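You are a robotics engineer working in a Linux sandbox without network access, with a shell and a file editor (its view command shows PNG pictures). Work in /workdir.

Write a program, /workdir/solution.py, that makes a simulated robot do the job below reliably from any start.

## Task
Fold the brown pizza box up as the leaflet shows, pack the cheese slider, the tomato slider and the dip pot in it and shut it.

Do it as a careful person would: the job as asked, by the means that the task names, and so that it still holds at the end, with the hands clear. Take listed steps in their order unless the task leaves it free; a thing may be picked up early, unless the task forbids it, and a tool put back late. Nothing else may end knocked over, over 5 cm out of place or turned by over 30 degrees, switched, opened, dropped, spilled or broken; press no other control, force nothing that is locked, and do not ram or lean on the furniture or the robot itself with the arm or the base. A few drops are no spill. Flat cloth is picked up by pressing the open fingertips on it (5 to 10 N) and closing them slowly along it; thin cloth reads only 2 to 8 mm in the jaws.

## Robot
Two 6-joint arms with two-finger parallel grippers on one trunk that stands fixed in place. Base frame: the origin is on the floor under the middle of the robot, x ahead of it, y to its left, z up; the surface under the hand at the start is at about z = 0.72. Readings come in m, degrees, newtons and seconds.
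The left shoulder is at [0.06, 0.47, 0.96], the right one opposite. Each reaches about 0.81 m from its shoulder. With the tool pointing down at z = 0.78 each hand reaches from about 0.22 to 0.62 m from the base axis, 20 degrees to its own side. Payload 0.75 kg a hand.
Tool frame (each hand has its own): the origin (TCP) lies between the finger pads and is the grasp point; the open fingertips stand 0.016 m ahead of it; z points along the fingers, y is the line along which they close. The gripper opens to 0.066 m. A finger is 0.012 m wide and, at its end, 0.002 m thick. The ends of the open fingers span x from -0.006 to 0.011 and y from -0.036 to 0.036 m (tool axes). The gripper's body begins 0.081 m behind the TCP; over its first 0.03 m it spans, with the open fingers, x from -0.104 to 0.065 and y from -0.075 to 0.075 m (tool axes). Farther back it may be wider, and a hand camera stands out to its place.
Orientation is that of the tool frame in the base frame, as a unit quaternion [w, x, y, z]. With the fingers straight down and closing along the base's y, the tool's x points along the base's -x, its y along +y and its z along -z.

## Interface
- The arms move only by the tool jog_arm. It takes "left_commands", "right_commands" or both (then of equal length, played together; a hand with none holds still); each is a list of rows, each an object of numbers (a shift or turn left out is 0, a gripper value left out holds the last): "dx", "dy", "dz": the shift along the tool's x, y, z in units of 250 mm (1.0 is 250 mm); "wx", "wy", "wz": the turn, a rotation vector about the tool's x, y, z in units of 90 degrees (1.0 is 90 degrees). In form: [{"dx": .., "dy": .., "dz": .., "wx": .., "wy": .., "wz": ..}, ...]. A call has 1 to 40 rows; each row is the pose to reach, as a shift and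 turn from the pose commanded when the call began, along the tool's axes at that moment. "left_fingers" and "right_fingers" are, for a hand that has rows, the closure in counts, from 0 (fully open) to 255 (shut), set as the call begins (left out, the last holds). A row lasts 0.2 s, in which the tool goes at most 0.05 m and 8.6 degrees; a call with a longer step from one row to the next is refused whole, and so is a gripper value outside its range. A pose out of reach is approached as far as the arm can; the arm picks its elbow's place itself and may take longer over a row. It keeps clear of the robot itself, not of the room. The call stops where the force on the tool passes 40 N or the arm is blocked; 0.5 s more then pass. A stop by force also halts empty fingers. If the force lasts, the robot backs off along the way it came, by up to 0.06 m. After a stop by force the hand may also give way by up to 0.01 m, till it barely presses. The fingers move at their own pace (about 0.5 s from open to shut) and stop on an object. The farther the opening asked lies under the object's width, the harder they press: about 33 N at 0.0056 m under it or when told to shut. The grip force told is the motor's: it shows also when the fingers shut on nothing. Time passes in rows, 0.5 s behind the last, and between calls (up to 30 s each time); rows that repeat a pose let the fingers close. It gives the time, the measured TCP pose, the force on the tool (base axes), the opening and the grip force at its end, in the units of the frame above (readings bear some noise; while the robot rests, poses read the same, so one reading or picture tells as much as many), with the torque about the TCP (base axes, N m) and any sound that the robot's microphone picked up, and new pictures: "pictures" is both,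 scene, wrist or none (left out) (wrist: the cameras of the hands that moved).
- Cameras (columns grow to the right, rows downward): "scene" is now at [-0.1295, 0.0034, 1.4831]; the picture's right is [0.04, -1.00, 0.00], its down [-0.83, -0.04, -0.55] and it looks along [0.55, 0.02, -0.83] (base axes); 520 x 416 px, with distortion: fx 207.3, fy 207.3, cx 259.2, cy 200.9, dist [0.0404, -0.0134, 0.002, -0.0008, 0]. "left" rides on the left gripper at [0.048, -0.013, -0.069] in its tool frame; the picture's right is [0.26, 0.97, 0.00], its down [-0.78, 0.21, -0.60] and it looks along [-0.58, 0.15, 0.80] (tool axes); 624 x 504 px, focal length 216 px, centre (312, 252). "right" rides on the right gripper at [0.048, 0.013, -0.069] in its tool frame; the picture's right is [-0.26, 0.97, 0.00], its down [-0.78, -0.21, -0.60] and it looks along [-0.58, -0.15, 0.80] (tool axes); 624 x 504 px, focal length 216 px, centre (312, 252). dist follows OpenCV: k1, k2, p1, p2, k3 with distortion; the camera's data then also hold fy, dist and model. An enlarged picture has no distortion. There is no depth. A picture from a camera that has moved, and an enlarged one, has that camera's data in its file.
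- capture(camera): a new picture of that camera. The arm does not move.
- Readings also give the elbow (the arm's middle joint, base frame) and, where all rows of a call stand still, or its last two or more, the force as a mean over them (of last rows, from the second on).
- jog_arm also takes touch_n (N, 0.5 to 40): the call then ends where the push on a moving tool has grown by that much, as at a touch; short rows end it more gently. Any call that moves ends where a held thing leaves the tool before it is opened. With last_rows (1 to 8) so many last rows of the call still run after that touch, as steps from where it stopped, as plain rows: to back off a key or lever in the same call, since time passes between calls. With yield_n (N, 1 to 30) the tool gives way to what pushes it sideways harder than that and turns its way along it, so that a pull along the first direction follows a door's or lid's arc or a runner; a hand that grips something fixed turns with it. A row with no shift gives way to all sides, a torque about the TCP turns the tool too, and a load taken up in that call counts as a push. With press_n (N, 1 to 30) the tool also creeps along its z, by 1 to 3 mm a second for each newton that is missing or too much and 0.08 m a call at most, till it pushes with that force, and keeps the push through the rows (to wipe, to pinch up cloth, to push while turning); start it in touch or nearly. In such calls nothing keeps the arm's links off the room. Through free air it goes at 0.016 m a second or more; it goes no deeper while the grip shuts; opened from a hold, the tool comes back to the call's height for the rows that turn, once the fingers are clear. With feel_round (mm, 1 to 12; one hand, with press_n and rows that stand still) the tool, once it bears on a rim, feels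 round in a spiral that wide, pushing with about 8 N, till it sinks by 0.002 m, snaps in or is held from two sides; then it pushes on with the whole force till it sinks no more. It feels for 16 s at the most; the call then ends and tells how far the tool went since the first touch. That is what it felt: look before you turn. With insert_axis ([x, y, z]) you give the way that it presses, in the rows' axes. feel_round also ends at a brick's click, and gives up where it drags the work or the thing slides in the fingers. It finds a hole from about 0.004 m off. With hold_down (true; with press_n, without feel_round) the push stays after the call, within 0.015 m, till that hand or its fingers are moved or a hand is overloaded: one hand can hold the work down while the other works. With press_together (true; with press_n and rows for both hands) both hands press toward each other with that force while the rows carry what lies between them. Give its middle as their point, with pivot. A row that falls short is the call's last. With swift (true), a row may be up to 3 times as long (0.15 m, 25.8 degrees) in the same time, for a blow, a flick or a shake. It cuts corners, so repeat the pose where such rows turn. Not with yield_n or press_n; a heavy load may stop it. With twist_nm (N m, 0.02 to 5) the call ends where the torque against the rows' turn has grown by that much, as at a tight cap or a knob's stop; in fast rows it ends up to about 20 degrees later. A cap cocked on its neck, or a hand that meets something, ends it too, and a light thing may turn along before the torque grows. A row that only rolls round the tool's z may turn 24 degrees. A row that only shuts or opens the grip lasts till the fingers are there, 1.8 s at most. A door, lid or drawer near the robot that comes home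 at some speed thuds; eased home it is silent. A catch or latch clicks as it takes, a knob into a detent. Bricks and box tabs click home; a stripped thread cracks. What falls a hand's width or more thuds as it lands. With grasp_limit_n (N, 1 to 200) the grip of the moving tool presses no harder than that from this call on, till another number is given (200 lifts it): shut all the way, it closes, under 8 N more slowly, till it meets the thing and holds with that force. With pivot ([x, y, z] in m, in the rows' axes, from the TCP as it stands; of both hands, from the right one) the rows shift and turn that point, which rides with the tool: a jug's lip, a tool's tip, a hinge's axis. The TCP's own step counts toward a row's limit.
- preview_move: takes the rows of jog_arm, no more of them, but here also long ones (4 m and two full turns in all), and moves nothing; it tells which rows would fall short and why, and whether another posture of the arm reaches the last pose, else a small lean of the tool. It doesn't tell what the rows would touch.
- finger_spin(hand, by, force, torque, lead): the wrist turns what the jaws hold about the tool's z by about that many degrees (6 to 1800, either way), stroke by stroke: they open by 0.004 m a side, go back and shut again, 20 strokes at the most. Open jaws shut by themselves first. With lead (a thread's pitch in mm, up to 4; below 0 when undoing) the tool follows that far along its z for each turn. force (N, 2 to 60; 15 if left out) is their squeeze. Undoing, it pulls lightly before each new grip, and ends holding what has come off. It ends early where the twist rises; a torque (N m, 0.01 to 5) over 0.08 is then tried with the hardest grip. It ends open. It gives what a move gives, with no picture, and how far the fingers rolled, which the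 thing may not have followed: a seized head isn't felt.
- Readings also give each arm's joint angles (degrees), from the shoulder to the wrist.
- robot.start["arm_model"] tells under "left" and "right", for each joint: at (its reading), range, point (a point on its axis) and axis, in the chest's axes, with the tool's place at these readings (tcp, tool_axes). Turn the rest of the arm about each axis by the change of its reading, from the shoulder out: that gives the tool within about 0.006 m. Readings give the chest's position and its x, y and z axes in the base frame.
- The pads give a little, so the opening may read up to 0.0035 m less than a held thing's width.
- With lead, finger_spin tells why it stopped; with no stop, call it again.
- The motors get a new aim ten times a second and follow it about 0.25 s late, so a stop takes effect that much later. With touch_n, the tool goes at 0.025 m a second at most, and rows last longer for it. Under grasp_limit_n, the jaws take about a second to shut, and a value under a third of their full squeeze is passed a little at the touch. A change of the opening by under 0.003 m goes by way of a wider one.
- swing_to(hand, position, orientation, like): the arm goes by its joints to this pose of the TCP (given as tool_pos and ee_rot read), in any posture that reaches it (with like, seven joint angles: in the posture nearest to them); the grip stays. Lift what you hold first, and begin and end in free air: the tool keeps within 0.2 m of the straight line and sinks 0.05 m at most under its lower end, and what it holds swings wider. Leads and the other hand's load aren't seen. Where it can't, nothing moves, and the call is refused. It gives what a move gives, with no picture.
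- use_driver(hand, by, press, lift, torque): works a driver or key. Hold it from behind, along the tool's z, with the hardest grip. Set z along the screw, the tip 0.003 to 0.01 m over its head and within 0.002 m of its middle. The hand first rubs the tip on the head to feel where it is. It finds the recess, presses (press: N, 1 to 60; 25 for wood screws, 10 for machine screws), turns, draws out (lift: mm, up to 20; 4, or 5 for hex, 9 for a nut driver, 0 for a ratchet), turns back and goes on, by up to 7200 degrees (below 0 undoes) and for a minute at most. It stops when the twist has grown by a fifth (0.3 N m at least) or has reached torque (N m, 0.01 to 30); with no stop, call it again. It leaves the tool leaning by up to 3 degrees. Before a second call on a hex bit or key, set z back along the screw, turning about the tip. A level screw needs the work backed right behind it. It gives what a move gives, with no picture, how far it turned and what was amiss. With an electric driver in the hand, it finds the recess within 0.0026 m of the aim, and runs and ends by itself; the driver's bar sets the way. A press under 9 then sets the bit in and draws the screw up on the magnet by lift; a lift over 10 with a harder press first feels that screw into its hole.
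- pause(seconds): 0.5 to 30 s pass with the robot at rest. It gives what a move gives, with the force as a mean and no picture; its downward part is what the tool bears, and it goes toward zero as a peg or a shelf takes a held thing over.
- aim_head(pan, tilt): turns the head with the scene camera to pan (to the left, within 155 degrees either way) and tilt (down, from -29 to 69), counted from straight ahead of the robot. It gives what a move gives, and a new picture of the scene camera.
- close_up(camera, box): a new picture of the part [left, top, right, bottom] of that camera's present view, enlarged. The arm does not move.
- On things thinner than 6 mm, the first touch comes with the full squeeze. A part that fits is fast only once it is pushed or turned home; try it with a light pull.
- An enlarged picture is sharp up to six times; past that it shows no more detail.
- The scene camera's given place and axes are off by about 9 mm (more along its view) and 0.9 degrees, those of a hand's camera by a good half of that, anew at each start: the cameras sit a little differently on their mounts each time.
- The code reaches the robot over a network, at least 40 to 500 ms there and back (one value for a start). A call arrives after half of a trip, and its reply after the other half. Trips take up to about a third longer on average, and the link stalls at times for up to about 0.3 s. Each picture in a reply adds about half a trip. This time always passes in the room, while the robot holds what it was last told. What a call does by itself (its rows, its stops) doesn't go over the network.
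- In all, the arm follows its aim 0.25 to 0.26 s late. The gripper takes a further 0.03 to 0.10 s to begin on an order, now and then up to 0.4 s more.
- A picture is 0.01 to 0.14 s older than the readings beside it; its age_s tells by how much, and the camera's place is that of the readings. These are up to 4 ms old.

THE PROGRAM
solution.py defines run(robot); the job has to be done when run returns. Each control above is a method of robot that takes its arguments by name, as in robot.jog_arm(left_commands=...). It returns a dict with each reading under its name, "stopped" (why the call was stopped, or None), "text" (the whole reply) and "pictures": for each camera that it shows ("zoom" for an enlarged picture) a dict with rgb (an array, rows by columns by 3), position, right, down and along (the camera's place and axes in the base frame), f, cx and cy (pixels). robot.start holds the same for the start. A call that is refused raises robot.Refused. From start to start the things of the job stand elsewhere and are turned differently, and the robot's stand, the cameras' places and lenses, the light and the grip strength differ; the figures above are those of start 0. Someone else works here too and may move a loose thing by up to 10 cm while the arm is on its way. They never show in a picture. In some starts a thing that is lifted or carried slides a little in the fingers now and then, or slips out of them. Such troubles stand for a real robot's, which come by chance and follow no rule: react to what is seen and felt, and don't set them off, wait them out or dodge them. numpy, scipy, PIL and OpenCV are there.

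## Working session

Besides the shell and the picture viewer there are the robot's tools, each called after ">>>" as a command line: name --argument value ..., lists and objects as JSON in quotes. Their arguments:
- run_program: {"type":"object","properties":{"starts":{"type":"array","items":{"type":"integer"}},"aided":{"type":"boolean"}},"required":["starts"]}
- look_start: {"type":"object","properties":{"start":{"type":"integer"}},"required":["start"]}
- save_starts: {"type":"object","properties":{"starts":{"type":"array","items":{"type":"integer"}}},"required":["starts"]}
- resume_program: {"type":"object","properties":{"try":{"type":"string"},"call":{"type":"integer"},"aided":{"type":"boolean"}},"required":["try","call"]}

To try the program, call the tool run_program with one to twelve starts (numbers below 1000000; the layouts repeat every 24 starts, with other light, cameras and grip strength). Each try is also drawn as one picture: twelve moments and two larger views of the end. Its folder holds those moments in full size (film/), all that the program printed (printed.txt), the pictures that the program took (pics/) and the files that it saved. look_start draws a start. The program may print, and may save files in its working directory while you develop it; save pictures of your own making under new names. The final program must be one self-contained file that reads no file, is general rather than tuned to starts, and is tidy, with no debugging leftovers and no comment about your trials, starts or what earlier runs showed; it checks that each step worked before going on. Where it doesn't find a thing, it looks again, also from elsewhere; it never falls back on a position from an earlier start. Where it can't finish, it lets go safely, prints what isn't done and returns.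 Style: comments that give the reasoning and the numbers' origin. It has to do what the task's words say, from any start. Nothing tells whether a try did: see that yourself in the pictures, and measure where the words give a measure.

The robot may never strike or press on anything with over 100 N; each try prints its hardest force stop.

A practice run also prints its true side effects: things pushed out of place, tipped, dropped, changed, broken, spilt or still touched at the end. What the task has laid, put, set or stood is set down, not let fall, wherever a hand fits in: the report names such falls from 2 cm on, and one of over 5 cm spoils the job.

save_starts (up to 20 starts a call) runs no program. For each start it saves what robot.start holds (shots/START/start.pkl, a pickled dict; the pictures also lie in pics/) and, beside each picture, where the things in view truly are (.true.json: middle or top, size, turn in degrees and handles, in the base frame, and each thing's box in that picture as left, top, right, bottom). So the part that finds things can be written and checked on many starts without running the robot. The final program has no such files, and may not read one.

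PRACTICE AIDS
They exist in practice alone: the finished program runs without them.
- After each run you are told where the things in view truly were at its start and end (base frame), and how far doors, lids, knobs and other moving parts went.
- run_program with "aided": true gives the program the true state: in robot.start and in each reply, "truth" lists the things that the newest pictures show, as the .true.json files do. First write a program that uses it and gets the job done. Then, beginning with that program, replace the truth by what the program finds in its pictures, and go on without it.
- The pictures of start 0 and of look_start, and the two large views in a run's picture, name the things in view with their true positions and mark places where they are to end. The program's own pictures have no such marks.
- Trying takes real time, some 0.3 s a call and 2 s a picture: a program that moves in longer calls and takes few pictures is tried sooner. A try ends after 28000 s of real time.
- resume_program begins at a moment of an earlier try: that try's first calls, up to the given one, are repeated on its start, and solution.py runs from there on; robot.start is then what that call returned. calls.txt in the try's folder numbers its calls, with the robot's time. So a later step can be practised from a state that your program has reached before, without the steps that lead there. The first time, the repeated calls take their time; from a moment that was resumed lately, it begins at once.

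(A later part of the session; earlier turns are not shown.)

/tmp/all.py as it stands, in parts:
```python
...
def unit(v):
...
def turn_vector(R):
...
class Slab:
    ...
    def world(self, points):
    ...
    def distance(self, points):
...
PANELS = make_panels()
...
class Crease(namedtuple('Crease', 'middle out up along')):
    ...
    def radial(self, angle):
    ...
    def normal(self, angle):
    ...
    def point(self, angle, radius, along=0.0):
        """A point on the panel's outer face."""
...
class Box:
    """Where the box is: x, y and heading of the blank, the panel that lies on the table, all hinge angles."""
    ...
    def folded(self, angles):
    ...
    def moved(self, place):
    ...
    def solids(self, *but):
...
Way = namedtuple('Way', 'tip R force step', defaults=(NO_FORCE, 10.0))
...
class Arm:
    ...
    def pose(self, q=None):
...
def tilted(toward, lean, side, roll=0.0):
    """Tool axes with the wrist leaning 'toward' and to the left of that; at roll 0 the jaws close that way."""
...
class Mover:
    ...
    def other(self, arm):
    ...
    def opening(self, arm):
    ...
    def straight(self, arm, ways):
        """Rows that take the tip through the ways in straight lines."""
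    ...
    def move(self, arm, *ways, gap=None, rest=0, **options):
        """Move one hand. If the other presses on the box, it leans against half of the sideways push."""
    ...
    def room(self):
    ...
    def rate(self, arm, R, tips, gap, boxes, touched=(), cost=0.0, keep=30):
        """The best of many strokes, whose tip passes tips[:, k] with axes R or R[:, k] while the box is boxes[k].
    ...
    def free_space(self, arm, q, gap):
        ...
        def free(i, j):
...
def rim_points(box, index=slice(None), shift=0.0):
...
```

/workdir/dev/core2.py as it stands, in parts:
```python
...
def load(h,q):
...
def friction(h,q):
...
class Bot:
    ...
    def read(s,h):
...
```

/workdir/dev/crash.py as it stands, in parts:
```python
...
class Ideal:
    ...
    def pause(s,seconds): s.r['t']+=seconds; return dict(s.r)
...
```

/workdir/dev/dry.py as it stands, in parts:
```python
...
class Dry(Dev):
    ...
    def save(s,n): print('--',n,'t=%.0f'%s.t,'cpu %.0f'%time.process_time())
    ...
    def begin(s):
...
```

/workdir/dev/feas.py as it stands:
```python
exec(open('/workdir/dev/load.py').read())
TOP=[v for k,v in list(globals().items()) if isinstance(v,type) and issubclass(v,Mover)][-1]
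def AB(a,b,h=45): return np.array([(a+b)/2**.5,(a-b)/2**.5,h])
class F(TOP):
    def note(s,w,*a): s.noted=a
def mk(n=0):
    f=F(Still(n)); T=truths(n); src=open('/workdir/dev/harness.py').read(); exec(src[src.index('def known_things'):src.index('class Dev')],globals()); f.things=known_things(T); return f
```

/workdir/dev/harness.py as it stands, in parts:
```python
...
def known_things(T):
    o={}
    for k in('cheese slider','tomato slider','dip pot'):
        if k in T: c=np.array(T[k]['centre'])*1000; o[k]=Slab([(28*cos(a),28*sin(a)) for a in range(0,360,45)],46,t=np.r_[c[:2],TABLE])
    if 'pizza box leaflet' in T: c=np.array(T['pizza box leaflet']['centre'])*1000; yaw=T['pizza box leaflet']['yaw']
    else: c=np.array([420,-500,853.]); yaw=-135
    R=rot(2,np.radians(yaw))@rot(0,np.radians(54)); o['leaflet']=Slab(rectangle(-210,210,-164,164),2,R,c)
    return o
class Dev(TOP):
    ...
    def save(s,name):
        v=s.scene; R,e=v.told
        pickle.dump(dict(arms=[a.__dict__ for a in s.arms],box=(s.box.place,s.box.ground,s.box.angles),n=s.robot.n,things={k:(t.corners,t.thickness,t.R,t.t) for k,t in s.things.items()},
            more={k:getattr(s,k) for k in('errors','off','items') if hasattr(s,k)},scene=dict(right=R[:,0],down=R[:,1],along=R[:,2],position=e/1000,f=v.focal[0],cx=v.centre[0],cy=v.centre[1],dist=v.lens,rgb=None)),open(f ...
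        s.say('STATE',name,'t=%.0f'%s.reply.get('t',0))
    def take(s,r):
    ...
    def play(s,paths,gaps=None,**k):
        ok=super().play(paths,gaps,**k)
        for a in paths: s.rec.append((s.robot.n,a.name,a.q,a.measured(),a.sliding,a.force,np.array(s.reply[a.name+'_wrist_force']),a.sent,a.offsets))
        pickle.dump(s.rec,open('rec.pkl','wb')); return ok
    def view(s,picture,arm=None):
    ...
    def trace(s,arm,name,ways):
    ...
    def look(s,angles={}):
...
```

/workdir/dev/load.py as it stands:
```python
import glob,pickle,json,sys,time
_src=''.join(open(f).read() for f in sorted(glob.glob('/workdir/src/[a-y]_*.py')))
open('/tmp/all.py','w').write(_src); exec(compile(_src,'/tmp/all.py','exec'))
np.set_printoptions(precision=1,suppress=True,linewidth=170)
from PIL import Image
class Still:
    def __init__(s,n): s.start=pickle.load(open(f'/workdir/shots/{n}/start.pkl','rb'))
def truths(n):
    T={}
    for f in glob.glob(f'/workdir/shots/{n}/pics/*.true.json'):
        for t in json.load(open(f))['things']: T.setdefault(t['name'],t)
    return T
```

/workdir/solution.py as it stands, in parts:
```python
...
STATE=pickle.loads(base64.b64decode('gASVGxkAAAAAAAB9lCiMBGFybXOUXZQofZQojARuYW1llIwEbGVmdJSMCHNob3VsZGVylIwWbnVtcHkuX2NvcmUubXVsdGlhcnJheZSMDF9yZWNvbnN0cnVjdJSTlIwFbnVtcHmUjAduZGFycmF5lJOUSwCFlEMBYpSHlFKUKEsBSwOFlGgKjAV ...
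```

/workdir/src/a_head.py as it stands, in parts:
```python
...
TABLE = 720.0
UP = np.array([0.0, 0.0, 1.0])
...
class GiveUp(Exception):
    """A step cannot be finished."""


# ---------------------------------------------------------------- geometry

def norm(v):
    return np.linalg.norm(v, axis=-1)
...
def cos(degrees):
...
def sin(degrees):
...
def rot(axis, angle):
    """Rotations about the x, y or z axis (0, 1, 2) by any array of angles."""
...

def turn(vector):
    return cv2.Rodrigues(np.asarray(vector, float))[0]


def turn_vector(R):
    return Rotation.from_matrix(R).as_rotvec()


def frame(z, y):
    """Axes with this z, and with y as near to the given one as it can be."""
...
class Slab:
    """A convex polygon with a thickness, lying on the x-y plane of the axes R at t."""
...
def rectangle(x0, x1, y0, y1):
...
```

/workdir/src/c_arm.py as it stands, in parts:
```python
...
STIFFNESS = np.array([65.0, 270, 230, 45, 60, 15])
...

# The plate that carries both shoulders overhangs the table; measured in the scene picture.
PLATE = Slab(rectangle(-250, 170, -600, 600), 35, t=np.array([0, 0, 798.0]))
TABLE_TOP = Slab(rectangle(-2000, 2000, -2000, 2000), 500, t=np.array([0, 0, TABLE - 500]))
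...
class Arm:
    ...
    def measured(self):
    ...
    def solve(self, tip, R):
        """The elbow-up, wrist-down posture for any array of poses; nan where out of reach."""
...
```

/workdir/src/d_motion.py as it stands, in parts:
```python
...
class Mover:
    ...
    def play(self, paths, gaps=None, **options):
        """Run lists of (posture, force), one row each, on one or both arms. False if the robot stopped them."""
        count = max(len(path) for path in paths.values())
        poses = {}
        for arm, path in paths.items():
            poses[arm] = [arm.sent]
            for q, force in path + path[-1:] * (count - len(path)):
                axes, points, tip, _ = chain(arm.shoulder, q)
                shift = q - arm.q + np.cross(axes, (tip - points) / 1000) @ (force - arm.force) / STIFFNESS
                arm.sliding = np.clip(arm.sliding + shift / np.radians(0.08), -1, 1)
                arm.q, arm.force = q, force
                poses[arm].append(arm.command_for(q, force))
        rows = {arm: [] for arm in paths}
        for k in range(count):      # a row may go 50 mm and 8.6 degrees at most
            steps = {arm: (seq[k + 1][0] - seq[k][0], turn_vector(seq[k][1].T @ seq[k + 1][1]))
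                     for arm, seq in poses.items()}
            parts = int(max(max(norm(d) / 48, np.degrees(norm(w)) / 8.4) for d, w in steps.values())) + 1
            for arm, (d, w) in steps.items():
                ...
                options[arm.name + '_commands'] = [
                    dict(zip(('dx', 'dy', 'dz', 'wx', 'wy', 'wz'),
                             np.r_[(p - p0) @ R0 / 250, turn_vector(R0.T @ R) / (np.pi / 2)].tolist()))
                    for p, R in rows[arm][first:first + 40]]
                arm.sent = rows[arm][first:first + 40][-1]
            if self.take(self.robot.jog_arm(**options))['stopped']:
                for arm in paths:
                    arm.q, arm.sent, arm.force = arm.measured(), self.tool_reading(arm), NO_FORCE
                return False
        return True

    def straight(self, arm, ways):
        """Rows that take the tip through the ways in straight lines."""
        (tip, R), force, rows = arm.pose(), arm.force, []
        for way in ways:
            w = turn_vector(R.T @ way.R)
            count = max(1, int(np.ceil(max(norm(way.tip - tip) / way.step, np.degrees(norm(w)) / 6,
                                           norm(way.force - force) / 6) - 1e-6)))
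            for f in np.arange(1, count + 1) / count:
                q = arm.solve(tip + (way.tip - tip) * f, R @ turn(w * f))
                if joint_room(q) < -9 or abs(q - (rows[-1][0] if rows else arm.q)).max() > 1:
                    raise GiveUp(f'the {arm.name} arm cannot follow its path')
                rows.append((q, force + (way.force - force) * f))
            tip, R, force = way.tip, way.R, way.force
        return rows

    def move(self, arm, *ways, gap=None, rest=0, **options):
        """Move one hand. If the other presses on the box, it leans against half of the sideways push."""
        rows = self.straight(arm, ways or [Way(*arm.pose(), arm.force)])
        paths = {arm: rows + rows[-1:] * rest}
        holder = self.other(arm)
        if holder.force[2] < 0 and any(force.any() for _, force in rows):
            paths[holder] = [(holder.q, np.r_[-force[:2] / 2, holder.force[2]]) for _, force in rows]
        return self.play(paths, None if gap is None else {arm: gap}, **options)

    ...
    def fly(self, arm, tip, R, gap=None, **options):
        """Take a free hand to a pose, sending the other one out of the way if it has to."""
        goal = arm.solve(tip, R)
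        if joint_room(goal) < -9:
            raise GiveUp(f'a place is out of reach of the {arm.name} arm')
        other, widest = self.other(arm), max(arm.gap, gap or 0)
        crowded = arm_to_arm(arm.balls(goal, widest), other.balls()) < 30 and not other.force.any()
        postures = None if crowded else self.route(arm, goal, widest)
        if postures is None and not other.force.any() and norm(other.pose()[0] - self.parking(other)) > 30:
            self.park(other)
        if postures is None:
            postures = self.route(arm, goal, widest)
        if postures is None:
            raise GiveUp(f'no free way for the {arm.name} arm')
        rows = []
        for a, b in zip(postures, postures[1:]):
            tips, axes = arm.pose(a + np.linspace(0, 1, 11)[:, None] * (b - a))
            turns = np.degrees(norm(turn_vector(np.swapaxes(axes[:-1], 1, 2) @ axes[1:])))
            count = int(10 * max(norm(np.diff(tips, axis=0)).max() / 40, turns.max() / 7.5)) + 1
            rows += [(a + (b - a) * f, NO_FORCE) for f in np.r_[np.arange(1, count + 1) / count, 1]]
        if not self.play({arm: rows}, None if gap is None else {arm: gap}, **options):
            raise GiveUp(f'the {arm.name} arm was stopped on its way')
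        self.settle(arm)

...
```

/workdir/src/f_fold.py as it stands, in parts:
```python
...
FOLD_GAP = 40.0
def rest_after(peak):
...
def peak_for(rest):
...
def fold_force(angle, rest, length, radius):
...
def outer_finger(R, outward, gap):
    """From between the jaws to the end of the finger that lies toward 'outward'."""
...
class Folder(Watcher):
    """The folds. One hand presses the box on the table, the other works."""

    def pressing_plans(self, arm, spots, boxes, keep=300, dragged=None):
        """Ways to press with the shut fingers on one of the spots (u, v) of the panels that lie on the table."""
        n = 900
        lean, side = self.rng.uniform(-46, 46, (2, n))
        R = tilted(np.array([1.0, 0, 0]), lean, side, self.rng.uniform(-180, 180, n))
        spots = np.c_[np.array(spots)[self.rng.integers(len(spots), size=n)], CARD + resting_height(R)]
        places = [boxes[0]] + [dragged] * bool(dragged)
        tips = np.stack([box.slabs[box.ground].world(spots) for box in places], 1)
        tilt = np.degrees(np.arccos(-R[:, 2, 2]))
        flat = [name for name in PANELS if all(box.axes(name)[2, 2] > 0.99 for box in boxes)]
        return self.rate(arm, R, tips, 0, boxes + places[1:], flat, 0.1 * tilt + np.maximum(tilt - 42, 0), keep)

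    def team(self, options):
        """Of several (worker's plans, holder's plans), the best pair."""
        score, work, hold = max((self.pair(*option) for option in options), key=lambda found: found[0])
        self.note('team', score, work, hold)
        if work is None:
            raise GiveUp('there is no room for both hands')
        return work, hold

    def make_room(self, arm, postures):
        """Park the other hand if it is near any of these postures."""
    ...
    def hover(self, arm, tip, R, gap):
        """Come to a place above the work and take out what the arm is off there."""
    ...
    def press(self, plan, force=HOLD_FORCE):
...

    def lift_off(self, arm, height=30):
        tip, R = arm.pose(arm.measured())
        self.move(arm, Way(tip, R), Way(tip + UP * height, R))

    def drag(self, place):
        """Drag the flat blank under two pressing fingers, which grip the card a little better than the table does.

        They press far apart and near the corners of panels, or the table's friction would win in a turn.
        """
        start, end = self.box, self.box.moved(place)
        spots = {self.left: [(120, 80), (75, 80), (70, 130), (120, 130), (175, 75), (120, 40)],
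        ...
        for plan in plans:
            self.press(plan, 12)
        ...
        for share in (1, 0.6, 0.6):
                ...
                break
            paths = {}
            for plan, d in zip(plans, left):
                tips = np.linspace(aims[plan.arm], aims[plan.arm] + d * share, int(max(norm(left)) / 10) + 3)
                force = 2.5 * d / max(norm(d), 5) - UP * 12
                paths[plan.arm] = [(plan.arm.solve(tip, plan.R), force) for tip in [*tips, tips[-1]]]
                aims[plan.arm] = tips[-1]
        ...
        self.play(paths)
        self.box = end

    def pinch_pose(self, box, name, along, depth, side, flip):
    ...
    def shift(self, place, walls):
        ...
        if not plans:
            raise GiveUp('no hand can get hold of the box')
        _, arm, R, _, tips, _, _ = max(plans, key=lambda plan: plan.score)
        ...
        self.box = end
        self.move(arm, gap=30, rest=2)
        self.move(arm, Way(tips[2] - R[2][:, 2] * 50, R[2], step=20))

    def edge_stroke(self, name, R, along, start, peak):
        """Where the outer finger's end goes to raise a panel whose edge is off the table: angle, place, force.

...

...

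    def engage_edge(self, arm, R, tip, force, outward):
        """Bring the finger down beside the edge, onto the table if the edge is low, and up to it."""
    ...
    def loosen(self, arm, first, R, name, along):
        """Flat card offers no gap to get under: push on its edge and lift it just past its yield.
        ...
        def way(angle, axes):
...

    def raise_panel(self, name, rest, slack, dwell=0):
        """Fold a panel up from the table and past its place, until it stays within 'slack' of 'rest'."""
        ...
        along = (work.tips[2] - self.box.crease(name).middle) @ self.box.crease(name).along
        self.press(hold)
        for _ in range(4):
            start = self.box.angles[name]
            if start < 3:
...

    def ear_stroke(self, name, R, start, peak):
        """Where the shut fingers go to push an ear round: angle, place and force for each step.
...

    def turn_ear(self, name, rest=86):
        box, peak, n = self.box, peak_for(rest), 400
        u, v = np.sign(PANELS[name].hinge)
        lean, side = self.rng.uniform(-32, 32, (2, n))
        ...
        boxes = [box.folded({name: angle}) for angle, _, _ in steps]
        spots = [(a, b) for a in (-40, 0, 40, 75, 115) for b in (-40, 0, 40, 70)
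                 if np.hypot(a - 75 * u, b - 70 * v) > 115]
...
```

```bash
cd /workdir; python3 - <<'E'
import re
def sub(f,a,b):
    s=open(f).read(); assert s.count(a)==1,(f,a,s.count(a)); open(f,'w').write(s.replace(a,b))
sub('src/c_arm.py',"# The plate that carries both shoulders overhangs the table; measured in the scene picture.\nPLATE = Slab(rectangle(-250, 170, -600, 600), 35, t=np.array([0, 0, 798.0]))",
"# The plate that carries both shoulders overhangs the table, lower than the box's walls stand; measured in pictures.\nPLATE = Slab(rectangle(-250, 170, -600, 600), 73, t=np.array([0, 0, 760.0]))")
sub('src/a_head.py','''    """A step cannot be finished."""
''','''    """A step cannot be finished."""


class Miss(Exception):
    """One attempt at a step went wrong."""
''')
sub('src/a_head.py','''def turn(vector):
    return cv2.Rodrigues(np.asarray(vector, float))[0]
''','''def turn(vector):
    return cv2.Rodrigues(np.asarray(vector, float))[0]


def about(axis, degrees):
    """Rotations about a unit vector by any array of angles."""
    K = np.cross(np.eye(3), axis)
    return np.eye(3) + np.multiply.outer(sin(degrees), K) + np.multiply.outer(1 - cos(degrees), K @ K)
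''')
sub('src/d_motion.py','''                shift = q - arm.q + np.cross(axes, (tip - points) / 1000) @ (force - arm.force) / STIFFNESS
''','''                # Friction acts against the way each joint goes; a growing push sinks in by 0.25 mm a newton.
                sink = 0.25 * force * max(1 - norm(arm.force) / max(norm(force), 1e-6), 0)
                shift = q - arm.q + np.linalg.solve(np.c_[np.cross(axes, tip - points), axes].T, np.r_[sink, 0, 0, 0])
''')
sub('src/d_motion.py','''"""Run lists of (posture, force), one row each, on one or both arms. False if the robot stopped them."""''','''"""Run lists of (posture, force), one row each, on one or both arms."""''')
sub('src/d_motion.py','''                return False
        return True
''','''                raise Miss(self.reply['stopped'])
''')
sub('src/d_motion.py','''        if not self.play({arm: rows}, None if gap is None else {arm: gap}, **options):
            raise GiveUp(f'the {arm.name} arm was stopped on its way')
''','''        self.play({arm: rows}, None if gap is None else {arm: gap}, **options)
''')
sub('src/d_motion.py','''        return self.play(paths, None if gap''','''        self.play(paths, None if gap''')
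s=open('src/d_motion.py').read().replace("raise GiveUp(","raise Miss("); open('src/d_motion.py','w').write(s)
sub('dev/harness.py','''        ok=super().play(paths,gaps,**k)
        for a in paths: s.rec.append((s.robot.n,a.name,a.q,a.measured(),a.sliding,a.force,np.array(s.reply[a.name+'_wrist_force']),a.sent,a.offsets))
        pickle.dump(s.rec,open('rec.pkl','wb')); return ok''','''        try: super().play(paths,gaps,**k)
        finally:
            for a in paths: s.rec.append((s.robot.n,a.name,a.q,a.measured(),a.sliding,a.force,np.array(s.reply[a.name+'_wrist_force']),a.sent,a.offsets))
            pickle.dump(s.rec,open('rec.pkl','wb'))''')
sub('dev/harness.py','''    if 'pizza box leaflet' in T:''','''    if 'order tray' in T: t=T['order tray']; o['tray']=Slab(rectangle(-50,50,-135,135),9,rot(2,np.radians(t['yaw'])),np.r_[np.array(t['centre'][:2])*1000,TABLE])
    if 'pizza box leaflet' in T:''')
E
python3 - <<'E'
exec(open('/workdir/dev/load.py').read())
print(about(UP,90.)@[1,0,0], about(UP,np.array([0,90.])).shape)
E
ls runs/*/pics/*zoom* | head -30; ls start0 shots/0 shots/0/pics
```

```text
[0. 1. 0.] (2, 3, 3)
runs/003_start8/pics/003_zoom.json
runs/003_start8/pics/003_zoom.png
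runs/003_start8/pics/004_zoom.json
runs/003_start8/pics/004_zoom.png
runs/003_start8/pics/005_zoom.json
runs/003_start8/pics/005_zoom.png
runs/003_start8/pics/006_zoom.json
runs/003_start8/pics/006_zoom.png
runs/003_start8/pics/007_zoom.json
runs/003_start8/pics/007_zoom.png
runs/004_start8/pics/005_zoom.json
runs/004_start8/pics/005_zoom.png
runs/005_start8/pics/005_zoom.json
runs/005_start8/pics/005_zoom.png
runs/005_start8/pics/006_zoom.json
runs/005_start8/pics/006_zoom.png
runs/005_start8/pics/007_zoom.json
runs/005_start8/pics/007_zoom.png
runs/005_start8/pics/008_zoom.json
runs/005_start8/pics/008_zoom.png
runs/005_start8/pics/009_zoom.json
runs/005_start8/pics/009_zoom.png
runs/005_start8/pics/010_zoom.json
runs/005_start8/pics/010_zoom.png
runs/006_start8/pics/003_zoom.json
runs/006_start8/pics/003_zoom.png
runs/006_start8/pics/004_zoom.json
runs/006_start8/pics/004_zoom.png
runs/006_start8/pics/005_zoom.json
runs/006_start8/pics/005_zoom.png
shots/0:
pics
start.pkl

shots/0/pics:
000_left.json
000_left.png
000_left.true.json
000_right.json
000_right.png
000_right.true.json
000_scene.json
000_scene.png
000_scene.true.json

start0:
pics
```

```bash
cd /workdir; python3 - <<'E'
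s=open('src/f_fold.py').read()
def cut(a,b):
    i=s.index(a); j=s.index(b,i); return i,j
def rep(a,b,new):
    global s
    i,j=cut(a,b); s=s[:i]+new+s[j:]
s=s.replace("raise GiveUp('there is no room for both hands')","raise Miss('there is no room for both hands')").replace("raise GiveUp('no hand can get hold of the box')","raise Miss('no hand can get hold of the box')")
rep("    def pressing_plans(","    def pressing_plans(",'''    def insist(self, what, done, attempt, tries=5):
        """Attempt a step, draw back and look, until the look shows that it is done."""
        for _ in range(tries):
            if done():
                return
            try:
                attempt()
            except Miss as miss:
                self.note('miss', what, miss)
                print(f'Failed to {what} ({miss}), looking again.')
            self.withdraw()
            self.look()
        if not done():
            raise GiveUp(f'could not {what}')

    def withdraw(self):
        """Take all push off both hands, loosen their hold and draw them back along their fingers."""
        for arm in self.arms:
            if arm.force.any():
                arm.q = arm.measured()
        holding = {arm: self.opening(arm) + 20 for arm in self.arms if self.opening(arm) > arm.gap + 1.5 < 10}
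        paths = {}
        for arm in self.arms:
            tip, R = arm.pose()
            if tip[2] < TABLE + 75:
                up = unit(UP - R[:, 2])
                paths[arm] = self.straight(arm, [Way(tip, R)] * (3 if arm in holding else 1)
                                           + [Way(tip + up * (TABLE + 85 - tip[2]) / up[2], R, step=25)])
        if paths:
            self.play(paths, {arm: gap for arm, gap in holding.items() if arm in paths})

    def best_place(self, wish, shapes, hands=()):
        """The place nearest the wished one where the box, in all these shapes, keeps 12 mm off the room.

        'hands' are further points of the blank's frame that should be as free.
        """
        points = np.concatenate([rim_points(shape.moved((0, 0, 0)))[::9] for shape in shapes]
                                + [np.reshape(hands, (-1, 3)) + UP * TABLE])
        best = np.array(wish, float)
        for spread in (30, 10, 4):
            places = best + self.rng.normal(0, spread, (150, 3)) * [1, 1, 0.15] * np.arange(150).clip(0, 1)[:, None]
            at = points @ np.swapaxes(rot(2, np.radians(places[:, 2])), 1, 2) + (places * [1, 1, 0])[:, None]
            tight = sum(np.maximum(12 - solid.distance(at).min(1), 0) ** 2 for solid in self.room())
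            best = places[(tight + norm((places - wish) * [1, 1, 4])).argmin()]
        return best

''')
rep("    def lift_off(","    def drag(","")
rep("        paths = {}\n        for arm in self.arms:\n            arm.q = arm.measured()\n            tip, R = arm.pose()\n            paths[arm] = self.straight(arm, [Way(tip, R), Way(tip + UP * 40","        self.box = end\n","")
rep("    def edge_stroke(","    def engage_edge(",'''    def edge_stroke(self, name, R, swing, along, start, peak):
        """Angle and way for each step of the stroke that raises a panel whose edge is off the table.

        The outer finger's face takes the edge up by friction. As the panel rises its edge rides 12 mm up
        the finger, and from there the finger's end pushes on its face, while the hand leans back by 'swing'
        more: that spares reach.
        """
        crease, reach = self.box.crease(name), PANELS[name].reach
        ramp = np.degrees(np.arctan2(R[..., 2] @ -crease.out, -R[..., 2, 2]))
        down_finger = -(np.multiply.outer(cos(ramp), UP) + np.multiply.outer(sin(ramp), crease.out))
        steps = []
        for angle in np.linspace(start, peak, int((peak - start) / 6) + 2):
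            edge = crease.point(angle, reach, along)
            depth = np.interp(angle, [start + 15, start + 50], [min(reach * sin(start), 12), 12])
            tip = np.where((angle < 90 - ramp)[..., None], edge + depth * down_finger,
                           crease.point(angle, reach - depth, along))
            axes = about(crease.along, swing * np.interp(angle, [70, 125], [0, 1])) @ R
            force = (0.8 * fold_force(angle, start, 176, reach - depth) * crease.normal(angle)
                     - np.interp(angle, [25, 55], [6, 0]) * crease.radial(angle))
            steps.append((angle, Way(tip - outer_finger(axes, crease.out, FOLD_GAP), axes, force)))
        return steps

    def plan_raising(self, name, peak):
        """The open hand leans 15 degrees away from the panel, so that the finger's face is a steep ramp."""
        box, crease, n = self.box, self.box.crease(name), 250
        angles = np.r_[0, np.linspace(0, peak, 5), 0]
        boxes = [box.folded({name: angle}) for angle in angles]
        options = []
        for along in (-70, -35, 0, 35, 70):
            lean, side = self.rng.uniform(10, 22, n), self.rng.uniform(14, 28, n) * self.rng.choice([-1, 1], n)
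            flip, swing = self.rng.choice([0, 180], n), self.rng.uniform(0, 28, n)
            R = tilted(crease.out, lean, side, flip)
            first = tilted(crease.out, lean - 5, -3 * np.sign(side), flip + 12 * np.sign(side))
            steps = self.edge_stroke(name, R, swing, along, 0, peak)
            ways = [steps[k][1] for k in np.r_[0, np.linspace(0, len(steps) - 1, 5), 0].astype(int)]
            tips = np.stack([way.tip for way in ways], 1)
            tips[:, :2] += crease.out * 8
            tips[:, -1] += UP * 15 - crease.out * 40        # where the soft arm jumps to if the finger slips off
            R = np.stack([first] + [way.R for way in ways[1:]], 1)
            spots = [(crease.middle + crease.along * (along + aside) - crease.out * inward - box.at(0, 0))
                     @ box.axes()[:2].T for aside in (-20, 0, 20) for inward in (100, 120, 140, 155)]
            cost = 0.5 * abs(lean - 15) + 0.3 * (abs(side) - 14) + abs(along) / 25 + swing / 20
            options += [(self.rate(arm, R, tips, FOLD_GAP, boxes, [name], cost),
                         self.pressing_plans(self.other(arm), spots, boxes[1:6:2])) for arm in self.arms]
        return self.team(options)

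''')
rep("    def raise_panel(","    def ear_stroke(",'''    def overbend(self, name, rest):
        """How far to bend a crease for it to rest at 'rest': further each time that it has stayed short."""
        now, last = self.box.angles[name], self.peaks.get(name, 0)
        more = min((rest - now) / 0.64, 15) if last and now > rest_after(last) - 20 else 0
        self.peaks[name] = max(peak_for(rest), last + more)
        return self.peaks[name]

    def raise_panel(self, name, rest, dwell=0):
        """Fold a panel up from the table and past its place."""
        peak, crease, start = self.overbend(name, rest), self.box.crease(name), self.box.angles[name]
        work, hold = self.plan_raising(name, peak)
        arm, (first, R) = work.arm, work.R[:2]
        along = (work.tips[2] - crease.middle) @ crease.along
        swing = np.degrees(turn_vector(work.R[5] @ R.T) @ crease.along)
        self.make_room(hold.arm, hold.q)
        self.press(hold)
        if start < 3:
            self.loosen(arm, first, R, name, along)
            start = 6
        steps = self.edge_stroke(name, R, swing, along, start, peak)
        self.engage_edge(arm, R, steps[0][1].tip, steps[0][1].force, crease.out)
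        self.trace(arm, name, [way for _, way in steps])
        self.box = self.box.folded({name: rest_after(peak)})
        if dwell:
            self.take(self.robot.pause(seconds=dwell))
        back = [way for angle, way in steps if angle > rest_after(peak) - 20][::-3]
        self.move(arm, *[Way(way.tip, way.R, step=20) for way in back[1:]])

''')
rep("    def turn_ear(","        u, v = np.sign(",'''    def turn_ear(self, name, rest):
        box, peak, n = self.box, self.overbend(name, rest), 400
''')
i=s.index("        self.press(hold)\n        for _ in range(4):\n            steps = self.ear_stroke")
s=s[:i]+'''        self.make_room(hold.arm, hold.q)
        self.press(hold)
        steps = self.ear_stroke(name, R, box.angles[name], peak)
        self.hover(arm, steps[0][1] + UP * 50, R, 0)
        self.trace(arm, name, [Way(tip, R, force) for _, tip, force in steps])
        self.box = box.folded({name: rest_after(peak)})
        back = [tip for angle, tip, _ in steps if angle > rest - 25][::-2]
        self.move(arm, *[Way(tip, R, step=20) for tip in back[1:]])

    def bring(self, place, slack=6):
        """Slide the box to a place: by a wall if one stands, else flat."""
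        walls = [name for name in ('side-', 'side+') if self.box.angles[name] > 60]
        self.insist('slide the box to where the hands have room',
                    lambda: norm((self.box.place - place) * [1, 1, 2.5]) < slack,
                    lambda: self.shift(place, walls) if walls else self.drag(place))

    def fold(self, name, rest, slack, how, **options):
        self.insist(f'fold the {name}', lambda: self.box.angles[name] > rest - slack,
                    lambda: how(name, rest, **options))

    def fold_sides(self):
        for name, wish, slack in (('side-', (311, -191, 45), 16), ('side+', (345, -215, 42), 6)):
            self.bring(self.best_place(wish, [self.box.folded({name: angle}) for angle in (0, 45, 60, 85)]), slack)
            self.fold(name, 79, 6, self.raise_panel, dwell=10)

    def fold_ears(self):
        for name in ('back ear+', 'front ear+', 'front ear-', 'back ear-'):
            self.fold(name, 86, 7, self.turn_ear)
'''
s=s.replace('''    """The folds. One hand presses the box on the table, the other works."""
''','''    """The folds. One hand presses the box on the table, the other works."""

    def __init__(self, robot):
        super().__init__(robot)
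        self.peaks = {}
''')
s=s.replace("        self.move(arm, gap=30, rest=2)\n        self.move(arm, Way(tips[2] - R[2][:, 2] * 50, R[2], step=20))\n","        self.move(arm, gap=30, rest=2)\n")
open('src/f_fold.py','w').write(s)
E
sed -i "s/more={k:getattr(s,k) for k in('errors','off','items')/more={k:getattr(s,k) for k in('errors','off','items','peaks')/" dev/harness.py
cat > /tmp/p.py <<'E'
exec(open('/workdir/dev/feas.py').read())
ab=lambda p:np.r_[(p[0]+p[1])/2**.5,(p[0]-p[1])/2**.5,p[2]].round()
for n in (0,1,7,9,11,17,20,22,23,18):
    f=mk(n); f.box=Box((311,-191,45)); out=f'{n:2d}'
    for name,wish in (('side-', (311, -191, 45)), ('side+', (345, -215, 42))):
        t=time.time(); p=f.best_place(wish,[f.box.folded({name: angle}) for angle in (0, 45, 60, 85)]); t1=time.time(); f.box=f.box.moved(p)
        try: w,h=f.plan_raising(name,138); out+=f' | {name} {p.round()} ab {ab(p)[:2]} {f.noted[0]:.0f} {w.arm.name[0]} {w.score:.0f} {h.score:.0f} swing {np.degrees(norm(turn_vector(w.R[5]@w.R[1].T))):.0f}'
        except Miss as e: out+=f' | {name} {p.round()} none'
        f.box=f.box.folded({name:83})
    for e in ('back ear+', 'front ear+', 'front ear-', 'back ear-'):
        f.make_room=lambda *a:1/0
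        try: f.turn_ear(e,86)
        except ZeroDivisionError: out+=f' {f.noted[0]:.0f}{f.noted[1].arm.name[0]}'
        except Miss: out+=' none'
        f.box=f.box.folded({e:86})
    print(out,'t %.1f %.1f'%(t1-t,time.time()-t1))
E
python3 /tmp/p.py
```

```text
 0 | side- [ 311. -191.   45.] ab [ 85. 355.] 86 r 29 26 swing 5 | side+ [ 369. -214.   42.] ab [109. 412.] 82 l 21 30 swing 22 53r 78l 75r 79r t 0.2 3.0
 1 | side- [ 311. -191.   45.] ab [ 85. 355.] 74 r 16 28 swing 6 | side+ [ 369. -229.   41.] ab [ 99. 422.] 77 l 17 30 swing 23 none 64l 74r 76r t 0.2 3.1
 7 | side- [ 311. -191.   45.] ab [ 85. 355.] 83 r 27 26 swing 12 | side+ [ 369. -214.   42.] ab [109. 412.] 82 l 22 30 swing 22 53r 78l 76r 79r t 0.2 3.0
 9 | side- [ 311. -191.   45.] ab [ 85. 355.] 86 r 29 27 swing 5 | side+ [ 369. -224.   40.] ab [103. 419.] 80 l 19 31 swing 22 28r 65l 74r 78r t 0.2 3.5
11 | side- [ 311. -193.   45.] ab [ 84. 356.] 77 r 20 26 swing 12 | side+ [ 367. -236.   39.] ab [ 93. 427.] 77 l 17 30 swing 23 none 55l 72r 76r t 0.2 3.0
17 | side- [ 311. -191.   45.] ab [ 85. 355.] 86 r 29 26 swing 5 | side+ [ 369. -212.   42.] ab [111. 410.] 82 l 22 30 swing 22 53r 78l 76r 79r t 0.2 3.1
20 | side- [ 311. -191.   45.] ab [ 85. 355.] 85 r 29 26 swing 5 | side+ [ 369. -240.   42.] ab [ 92. 431.] 77 l 17 31 swing 23 none none 74r 77r t 0.2 3.0
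22 | side- [ 311. -191.   45.] ab [ 85. 355.] 86 r 29 27 swing 5 | side+ [ 369. -212.   42.] ab [111. 410.] 82 l 22 31 swing 22 53r 78l 76r 79r t 0.2 3.3
23 | side- [ 311. -191.   45.] ab [ 85. 355.] 86 r 29 27 swing 5 | side+ [ 369. -218.   45.] ab [107. 415.] 82 l 21 31 swing 22 55r 78l 77r 79r t 0.3 4.7
18 | side- [ 311. -191.   45.] ab [ 85. 355.] 84 r 27 27 swing 12 | side+ [ 369. -212.   42.] ab [111. 410.] 82 l 22 31 swing 22 53r 78l 80r 79r t 0.2 3.0
```

```bash
cd /workdir; python3 - <<'E'
s=open('src/f_fold.py').read()
s=s.replace("spots = [(a, b) for a in (-40, 0, 40, 75, 115) for b in (-40, 0, 40, 70)","spots = [(a, b) for a in (-40, 0, 40, 75, 115, 140, 175) for b in (-40, 0, 40, 75)")
s=s.replace('''    def best_place(self, wish, shapes, hands=()):
        """The place nearest the wished one where the box, in all these shapes, keeps 12 mm off the room.''','''    def best_place(self, wish, shapes, margin, hands=()):
        """The place nearest the wished one where the box, in all these shapes, keeps a margin to the room.''').replace("np.maximum(12 - solid","np.maximum(margin - solid").replace("for angle in (0, 45, 60, 85)]), slack)","for angle in (0, 45, 60, 85)], 9), slack)")
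open('src/f_fold.py','w').write(s)
E
cat > /tmp/p.py <<'E'
exec(open('/workdir/dev/feas.py').read())
ab=lambda p:np.r_[(p[0]+p[1])/2**.5,(p[0]-p[1])/2**.5,p[2]].round()
for n in (1,11,20):
  for h in (38,45,52):
    f=mk(n); f.box=Box((311,-191,45),angles={'side+':82,'side-':82}); out=f'{n:2d}'
    p=f.best_place((330,-170,h),[f.box],6); f.box=f.box.moved(p); out+=f' {p.round()} ab {ab(p)[:2]}'
    for e in ('front ear+','back ear+', 'front ear-', 'back ear-'):
        f.make_room=lambda *a:1/0
        try: f.turn_ear(e,86)
        except ZeroDivisionError: out+=f' | {f.noted[0]:.0f}{f.noted[1].arm.name[0]} {f.noted[1].score:.0f} {f.noted[2].score:.0f} {(f.box.axes()@(f.noted[2].tips[0]-f.box.at(0,0)))[:2].round()}'
        except Miss: out+=' | none'
        f.box=f.box.folded({e:86})
    print(out)
E
python3 /tmp/p.py
```

```text
 1 [ 344. -203.   41.] ab [100. 387.] | 81l 20 31 [-40. -40.] | none | 86r 29 27 [115.  75.] | 84r 28 27 [140.  75.]
 1 [ 342. -194.   48.] ab [104. 379.] | 83l 23 31 [-40. -40.] | none | 88r 29 28 [115.  75.] | 86r 28 28 [140.  75.]
 1 [ 337. -184.   53.] ab [109. 368.] | 84l 23 31 [-40. -40.] | none | 88r 28 29 [175.  75.] | 86r 28 28 [175.  75.]
11 [ 344. -197.   41.] ab [104. 382.] | 82l 21 31 [-40. -40.] | none | 87r 31 26 [175.  75.] | 85r 28 27 [140.  75.]
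11 [ 342. -199.   48.] ab [101. 382.] | 83l 22 31 [-40. -40.] | none | 88r 30 28 [175.  75.] | 86r 28 28 [140.  75.]
11 [ 341. -203.   56.] ab [ 98. 385.] | 84l 22 31 [-40. -40.] | none | 88r 30 28 [175.  75.] | 86r 28 28 [140.  75.]
20 [ 344. -203.   43.] ab [100. 386.] | 82l 21 31 [-40. -40.] | none | 87r 31 25 [175.  75.] | 85r 28 27 [140.  75.]
20 [ 341. -200.   47.] ab [ 99. 383.] | 83l 22 31 [-40. -40.] | none | 88r 31 27 [175.  75.] | 86r 28 28 [140.  75.]
20 [ 338. -207.   53.] ab [ 93. 385.] | 83l 22 31 [-40. -40.] | none | 89r 31 28 [175.  75.] | 85r 28 27 [140.  75.]
```

```bash
cd /workdir; python3 - <<'E'
s=open('src/f_fold.py').read()
s=s.replace('''        points = np.concatenate([rim_points(shape.moved((0, 0, 0)))[::9] for shape in shapes]
                                + [np.reshape(hands, (-1, 3)) + UP * TABLE])
''','''        shapes = [shape.moved((0, 0, 0)) for shape in shapes]
        points = np.concatenate([rim_points(shape)[::12] for shape in shapes]
                                + [slab.world(np.c_[slab.corners, 0 * slab.offsets])
                                   for shape in shapes for slab in shape.solids()]
                                + [np.reshape(hands, (-1, 3)) + UP * TABLE])
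''')
open('src/f_fold.py','w').write(s)
E
cat > /tmp/p.py <<'E'
exec(open('/workdir/dev/feas.py').read())
ab=lambda p:np.r_[(p[0]+p[1])/2**.5,(p[0]-p[1])/2**.5,p[2]].round()
n=20
for x in (355,362,370,380):
  for h in (38,45,52):
    f=mk(n); f.box=Box((x,95*2**.5-x,h),angles={'side+':82,'side-':82}); p=f.box.place; out=f' {p.round()} ab {ab(p)[:2]}'
    for e in ('front ear+','back ear+'):
        f.make_room=lambda *a:1/0
        try: f.turn_ear(e,86)
        except ZeroDivisionError: out+=f' | {f.noted[0]:.0f}{f.noted[1].arm.name[0]} {f.noted[1].score:.0f} {f.noted[2].score:.0f} {(f.box.axes()@(f.noted[2].tips[0]-f.box.at(0,0)))[:2].round()}'
        except Miss: out+=' | none'
        f.box=f.box.folded({e:86})
    print(out)
E
python3 /tmp/p.py
```

```text
 [ 355. -221.   38.] ab [ 95. 407.] | 68l 7 31 [ -0. -40.] | 68r 14 24 [115.  75.]
 [ 355. -221.   45.] ab [ 95. 407.] | 74l 14 30 [-40. -40.] | 69r 13 26 [115.  75.]
 [ 355. -221.   52.] ab [ 95. 407.] | 76l 16 31 [ -0. -40.] | 69r 12 27 [115.  75.]
 [ 362. -228.   38.] ab [ 95. 417.] | 61l 0 31 [ -0. -40.] | 70r 17 23 [115.  75.]
 [ 362. -228.   45.] ab [ 95. 417.] | 68l 7 31 [  0. -40.] | 72r 17 25 [115.  75.]
 [ 362. -228.   52.] ab [ 95. 417.] | 74l 14 30 [-40. -40.] | 72r 16 26 [115.  75.]
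 [ 370. -236.   38.] ab [ 95. 428.] | none | 71r 19 22 [115.  75.]
 [ 370. -236.   45.] ab [ 95. 428.] | 46l -16 31 [115. -40.] | 74r 20 24 [115.  75.]
 [ 370. -236.   52.] ab [ 95. 428.] | 63l 2 31 [  0. -40.] | 76r 21 25 [115.  75.]
 [ 380. -246.   38.] ab [ 95. 442.] | none | 68r 21 17 [140.  75.]
 [ 380. -246.   45.] ab [ 95. 442.] | none | 77r 25 22 [115.  75.]
 [ 380. -246.   52.] ab [ 95. 442.] | none | 79r 25 23 [115.  75.]
```

```bash
cd /workdir; python3 - <<'E'
s=open('src/f_fold.py').read()
i=s.index("    def fold_sides(")
s=s[:i]+'''    def fold_sides(self):
        for name, wish, slack in (('side-', (311, -191, 45), 16), ('side+', (345, -215, 42), 6)):
            if self.box.angles[name] < 73:
                self.bring(self.best_place(wish, [self.box.folded({name: angle}) for angle in (0, 45, 60, 85)], 8), slack)
                self.fold(name, 79, 6, self.raise_panel, dwell=10)

    def fold_ears(self):
        self.bring(self.best_place((340, -190, 49), [self.box], 9))
        for name in ('front ear+', 'back ear+', 'front ear-', 'back ear-'):
            self.fold(name, 86, 7, self.turn_ear)
'''
open('src/f_fold.py','w').write(s)
s=open('dev/dry.py').read().replace("        return True\n",""); open('dev/dry.py','w').write(s)
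E
cat > dev/t1.py <<'E'
def test(d):
    if not STATE: d.begin()
    d.fine=8
    d.fold_sides(); d.save('sides')
    d.fine=7
    d.fold_ears(); d.save('ears')
E
python3 dev/mk.py dev/t1.py; python3 dev/dry.py 20 10 | cut -c1-200; python3 dev/mk.py dev/t1.py runs/029_start1/state_side1.pkl; N=5 python3 dev/crash.py
```

```text
== layout 20
-- cal t=64 cpu 1
team 85 apart 129: l 25 at [ 70. 130.] z [-0.23, -0.45] q [-58.  59.  62. -28.  37.  42.] | r 30 at [ -70. -130.] z [-0.11, 0.16] q [ 11.  24. 132.  14.  33. -32.]
team 87 apart 32: r 32 at [  -0. -140.] z [-0.26, 0.25] q [ 22.  34. 108.  16.  40. -24.] | l 25 at [20. 58.] z [-0.49, -0.4] q [-63.  58.  68. -48.  28.   5.]
team 78 apart 28: l 19 at [ 35. 140.] z [-0.26, -0.27] q [-71.  66.  41.   8.  64.  50.] | r 32 at [ 35. -58.] z [0.06, 0.02] q [ 30.  37. 101.   3.  39. -15.]
-- sides t=180 cpu 6
team 78 apart 30: l 18 at [116. 125.] z [-0.45, -0.28] q [-54.  48.  79. -40.  36.  10.] | r 30 at [-40.  40.] z [0.01, 0.35] q [ 34.  31. 119.  33.  40. -38.]
team 60 apart 68: r 3 at [-114.  130.] z [-0.41, 0.24] q [ 52.  29. 118.  18.  58.  -2.] | l 27 at [175.  75.] z [-0.26, -0.44] q [-52.  53.  74. -24.  26.  32.]
team 86 apart 36: r 30 at [ 115. -130.] z [-0.06, -0.09] q [31. 52. 64. -7. 66. 12.] | l 26 at [140.  75.] z [-0.02, -0.52] q [-62.  54.  73.  24.  25.  79.]
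team 86 apart 152: r 28 at [-115. -126.] z [0.03, 0.18] q [  9.  24. 122.  14.  41. -34.] | l 29 at [175.  75.] z [0.01, -0.46] q [-58.  54.  71.  17.  30.  64.]
-- ears t=298 cpu 7
== layout 10
-- cal t=64 cpu 8
team 81 apart 142: l 21 at [ 70. 130.] z [-0.3, -0.55] q [-50.  63.  56. -42.  36. -22.] | r 30 at [-75. -40.] z [-0.07, 0.16] q [  22.   30.  118.   14.   38. -154.]
team 75 apart 38: r 18 at [  70. -140.] z [0.25, 0.18] q [ 28.  44.  86.   5.  54. -33.] | l 27 at [90. 58.] z [-0.39, -0.37] q [-58.  55.  71. -34.  31.  39.]
team 82 apart 31: l 23 at [ 35. 140.] z [-0.25, -0.25] q [-70.  63.  47.   7.  62.  51.] | r 29 at [ 15. -58.] z [-0.1, -0.13] q [ 36.  39.  97. -11.  48.  56.]
-- sides t=184 cpu 12
team 83 apart 38: l 22 at [116. 124.] z [-0.21, -0.26] q [-58.  44.  82. -12.  37. -18.] | r 31 at [-40. -40.] z [0.08, -0.0] q [ 37.  30. 118.   2.  28.  24.]
team 62 apart 52: r 2 at [-114.  132.] z [-0.33, 0.2] q [ 57.  29. 116.  17.  54.  49.] | l 30 at [175.  75.] z [0.06, -0.33] q [-56.  53.  71.  14.  40. -57.]
   CLOSE room 8 arms 102 ['right'] hover turn_ear
   CLOSE room 8 arms 112 ['right'] hover turn_ear
   CLOSE room 7 arms 99 ['right', 'left'] trace turn_ear
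team 89 apart 35: r 29 at [ 115. -130.] z [0.03, -0.04] q [32. 52. 64. -2. 61. 26.] | l 30 at [175.  75.] z [-0.09, -0.36] q [-53.  51.  76.  -1.  31. -56.]
team 84 apart 92: r 27 at [-114. -131.] z [0.01, -0.01] q [ 20.  22. 124.   0.  33. -79.] | l 26 at [175.  40.] z [-0.08, -0.3] q [-52.  60.  56.  -1.  47. -22.]
   CLOSE room 3 arms 152 ['left', 'right'] insist fold
-- ears t=306 cpu 14
resume call 97
167   back ear-=None r tip [-94.6 -50.1  18.5] err [ 3.7  1.6 -3.2] ff [ 1.2 -0.3 -0. ] F [-0.1  0.   0.8] gap 0.0 grip 0.1
168   back ear-=None r tip [-61.6 -60.1  19. ] err [ 1.5 -5.5 -3.4] ff [ 0.8 -1.4 -0.2] F [-0.1  0.   0.8] gap 0.0 grip 0.1
170 STATE ears t=176
170 END t=176
```

```bash
cd /workdir; python3 - <<'E'
s=open('src/f_fold.py').read()
i=s.index("    def fold_ears(")
s=s[:i]+'''    def fold_ears(self):
        """The front ear on the left has to be within the left arm's reach, the back one well away from the plate."""
        self.bring(self.best_place((340, -190, 49), [self.box], 9))
        self.fold('front ear+', 86, 7, self.turn_ear)
        self.bring(self.best_place((374, -215, 49), [self.box], 9))
        for name in ('back ear+', 'back ear-', 'front ear-'):
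            self.fold(name, 86, 7, self.turn_ear)
'''
s=s.replace('''                up = unit(UP - R[:, 2])
                paths[arm] = self.straight(arm, [Way(tip, R)] * (3 if arm in holding else 1)
                                           + [Way(tip + up * (TABLE + 85 - tip[2]) / up[2], R, step=25)])
''','''                ups = UP - np.linspace(0, 1, 4)[:, None] * R[:, 2] * [1, 1, 0] / max(-R[2, 2], 0.5)
                tips = tip + ups[:, None] * np.linspace(0, TABLE + 85 - tip[2], 7)[1:, None]
                space = np.nan_to_num(self.free_space(arm, arm.solve(tips, R), arm.gap), nan=-99)
                paths[arm] = self.straight(arm, [Way(tip, R)] * (3 if arm in holding else 1)
                                           + [Way(tips[np.minimum(space, 20).sum(1).argmax(), -1], R, step=25)])
''').replace("loosen their hold and draw them back along their fingers.","loosen their hold and lift them the way that is freest.")
open('src/f_fold.py','w').write(s)
E
python3 dev/mk.py dev/t1.py; python3 dev/dry.py 20 10 | cut -c1-150; python3 dev/mk.py dev/t1.py runs/029_start1/state_side1.pkl; N=2 python3 dev/crash.py
```

```text
== layout 20
-- cal t=64 cpu 1
team 85 apart 129: l 25 at [ 70. 130.] z [-0.23, -0.45] q [-58.  59.  62. -28.  37.  42.] | r 30 at [ -70. -130.] z [-0.11, 0.16] q [ 11.  24. 132.  1
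team 87 apart 32: r 32 at [  -0. -140.] z [-0.26, 0.25] q [ 22.  34. 108.  16.  40. -24.] | l 25 at [20. 58.] z [-0.49, -0.4] q [-63.  58.  68. -48.  
team 78 apart 28: l 19 at [ 35. 140.] z [-0.26, -0.27] q [-71.  66.  41.   8.  64.  50.] | r 32 at [ 35. -58.] z [0.06, 0.02] q [ 30.  37. 101.   3.  
-- sides t=180 cpu 5
team 77 apart 30: l 18 at [116. 125.] z [-0.45, -0.28] q [-54.  48.  79. -40.  36.  10.] | r 30 at [-40.  40.] z [0.01, 0.35] q [ 34.  31. 119.  33.  
team 72 apart 115: r 15 at [-114.  130.] z [-0.32, 0.15] q [  55.   24.  123.   14.   51. -136.] | l 27 at [175.  75.] z [-0.38, -0.44] q [-48.  56.  
team 86 apart 150: r 28 at [-115. -128.] z [0.08, 0.12] q [  8.  22. 124.  14.  36. -86.] | l 28 at [175.  75.] z [-0.29, -0.45] q [-50.  55.  70. -28
team 86 apart 40: r 29 at [ 115. -129.] z [-0.03, -0.08] q [29. 51. 66. -5. 63. 10.] | l 27 at [140.  75.] z [-0.36, -0.43] q [-52.  57.  68. -34.  29
-- ears t=313 cpu 7
== layout 10
-- cal t=64 cpu 7
team 81 apart 142: l 21 at [ 70. 130.] z [-0.3, -0.55] q [-50.  63.  56. -42.  36. -22.] | r 30 at [-75. -40.] z [-0.07, 0.16] q [  22.   30.  118.   
team 75 apart 38: r 18 at [  70. -140.] z [0.25, 0.18] q [ 28.  44.  86.   5.  54. -33.] | l 27 at [90. 58.] z [-0.39, -0.37] q [-58.  55.  71. -34.  
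team 82 apart 31: l 23 at [ 35. 140.] z [-0.25, -0.25] q [-70.  63.  47.   7.  62.  51.] | r 29 at [ 15. -58.] z [-0.1, -0.13] q [ 36.  39.  97. -11. 
-- sides t=184 cpu 12
team 83 apart 38: l 22 at [116. 124.] z [-0.21, -0.26] q [-58.  44.  82. -12.  37. -18.] | r 31 at [-40. -40.] z [0.08, -0.0] q [ 37.  30. 118.   2.  
team 72 apart 44: r 17 at [-114.  132.] z [-0.26, 0.23] q [  54.   25.  122.   21.   48. -133.] | l 25 at [140.  75.] z [-0.05, -0.35] q [-57.  59.  5
team 83 apart 79: r 29 at [-114. -131.] z [-0.01, -0.0] q [ 16.  22. 124.  -0.  34. -88.] | l 25 at [175.  75.] z [0.19, -0.62] q [-60.  54.  77.  58.
team 84 apart 44: r 28 at [ 115. -127.] z [-0.04, 0.01] q [28. 54. 59. -0. 69.  2.] | l 27 at [175.  75.] z [-0.13, -0.41] q [-52.  55.  68.  -8.  32.
-- ears t=333 cpu 14
resume call 97
178 END t=195
```

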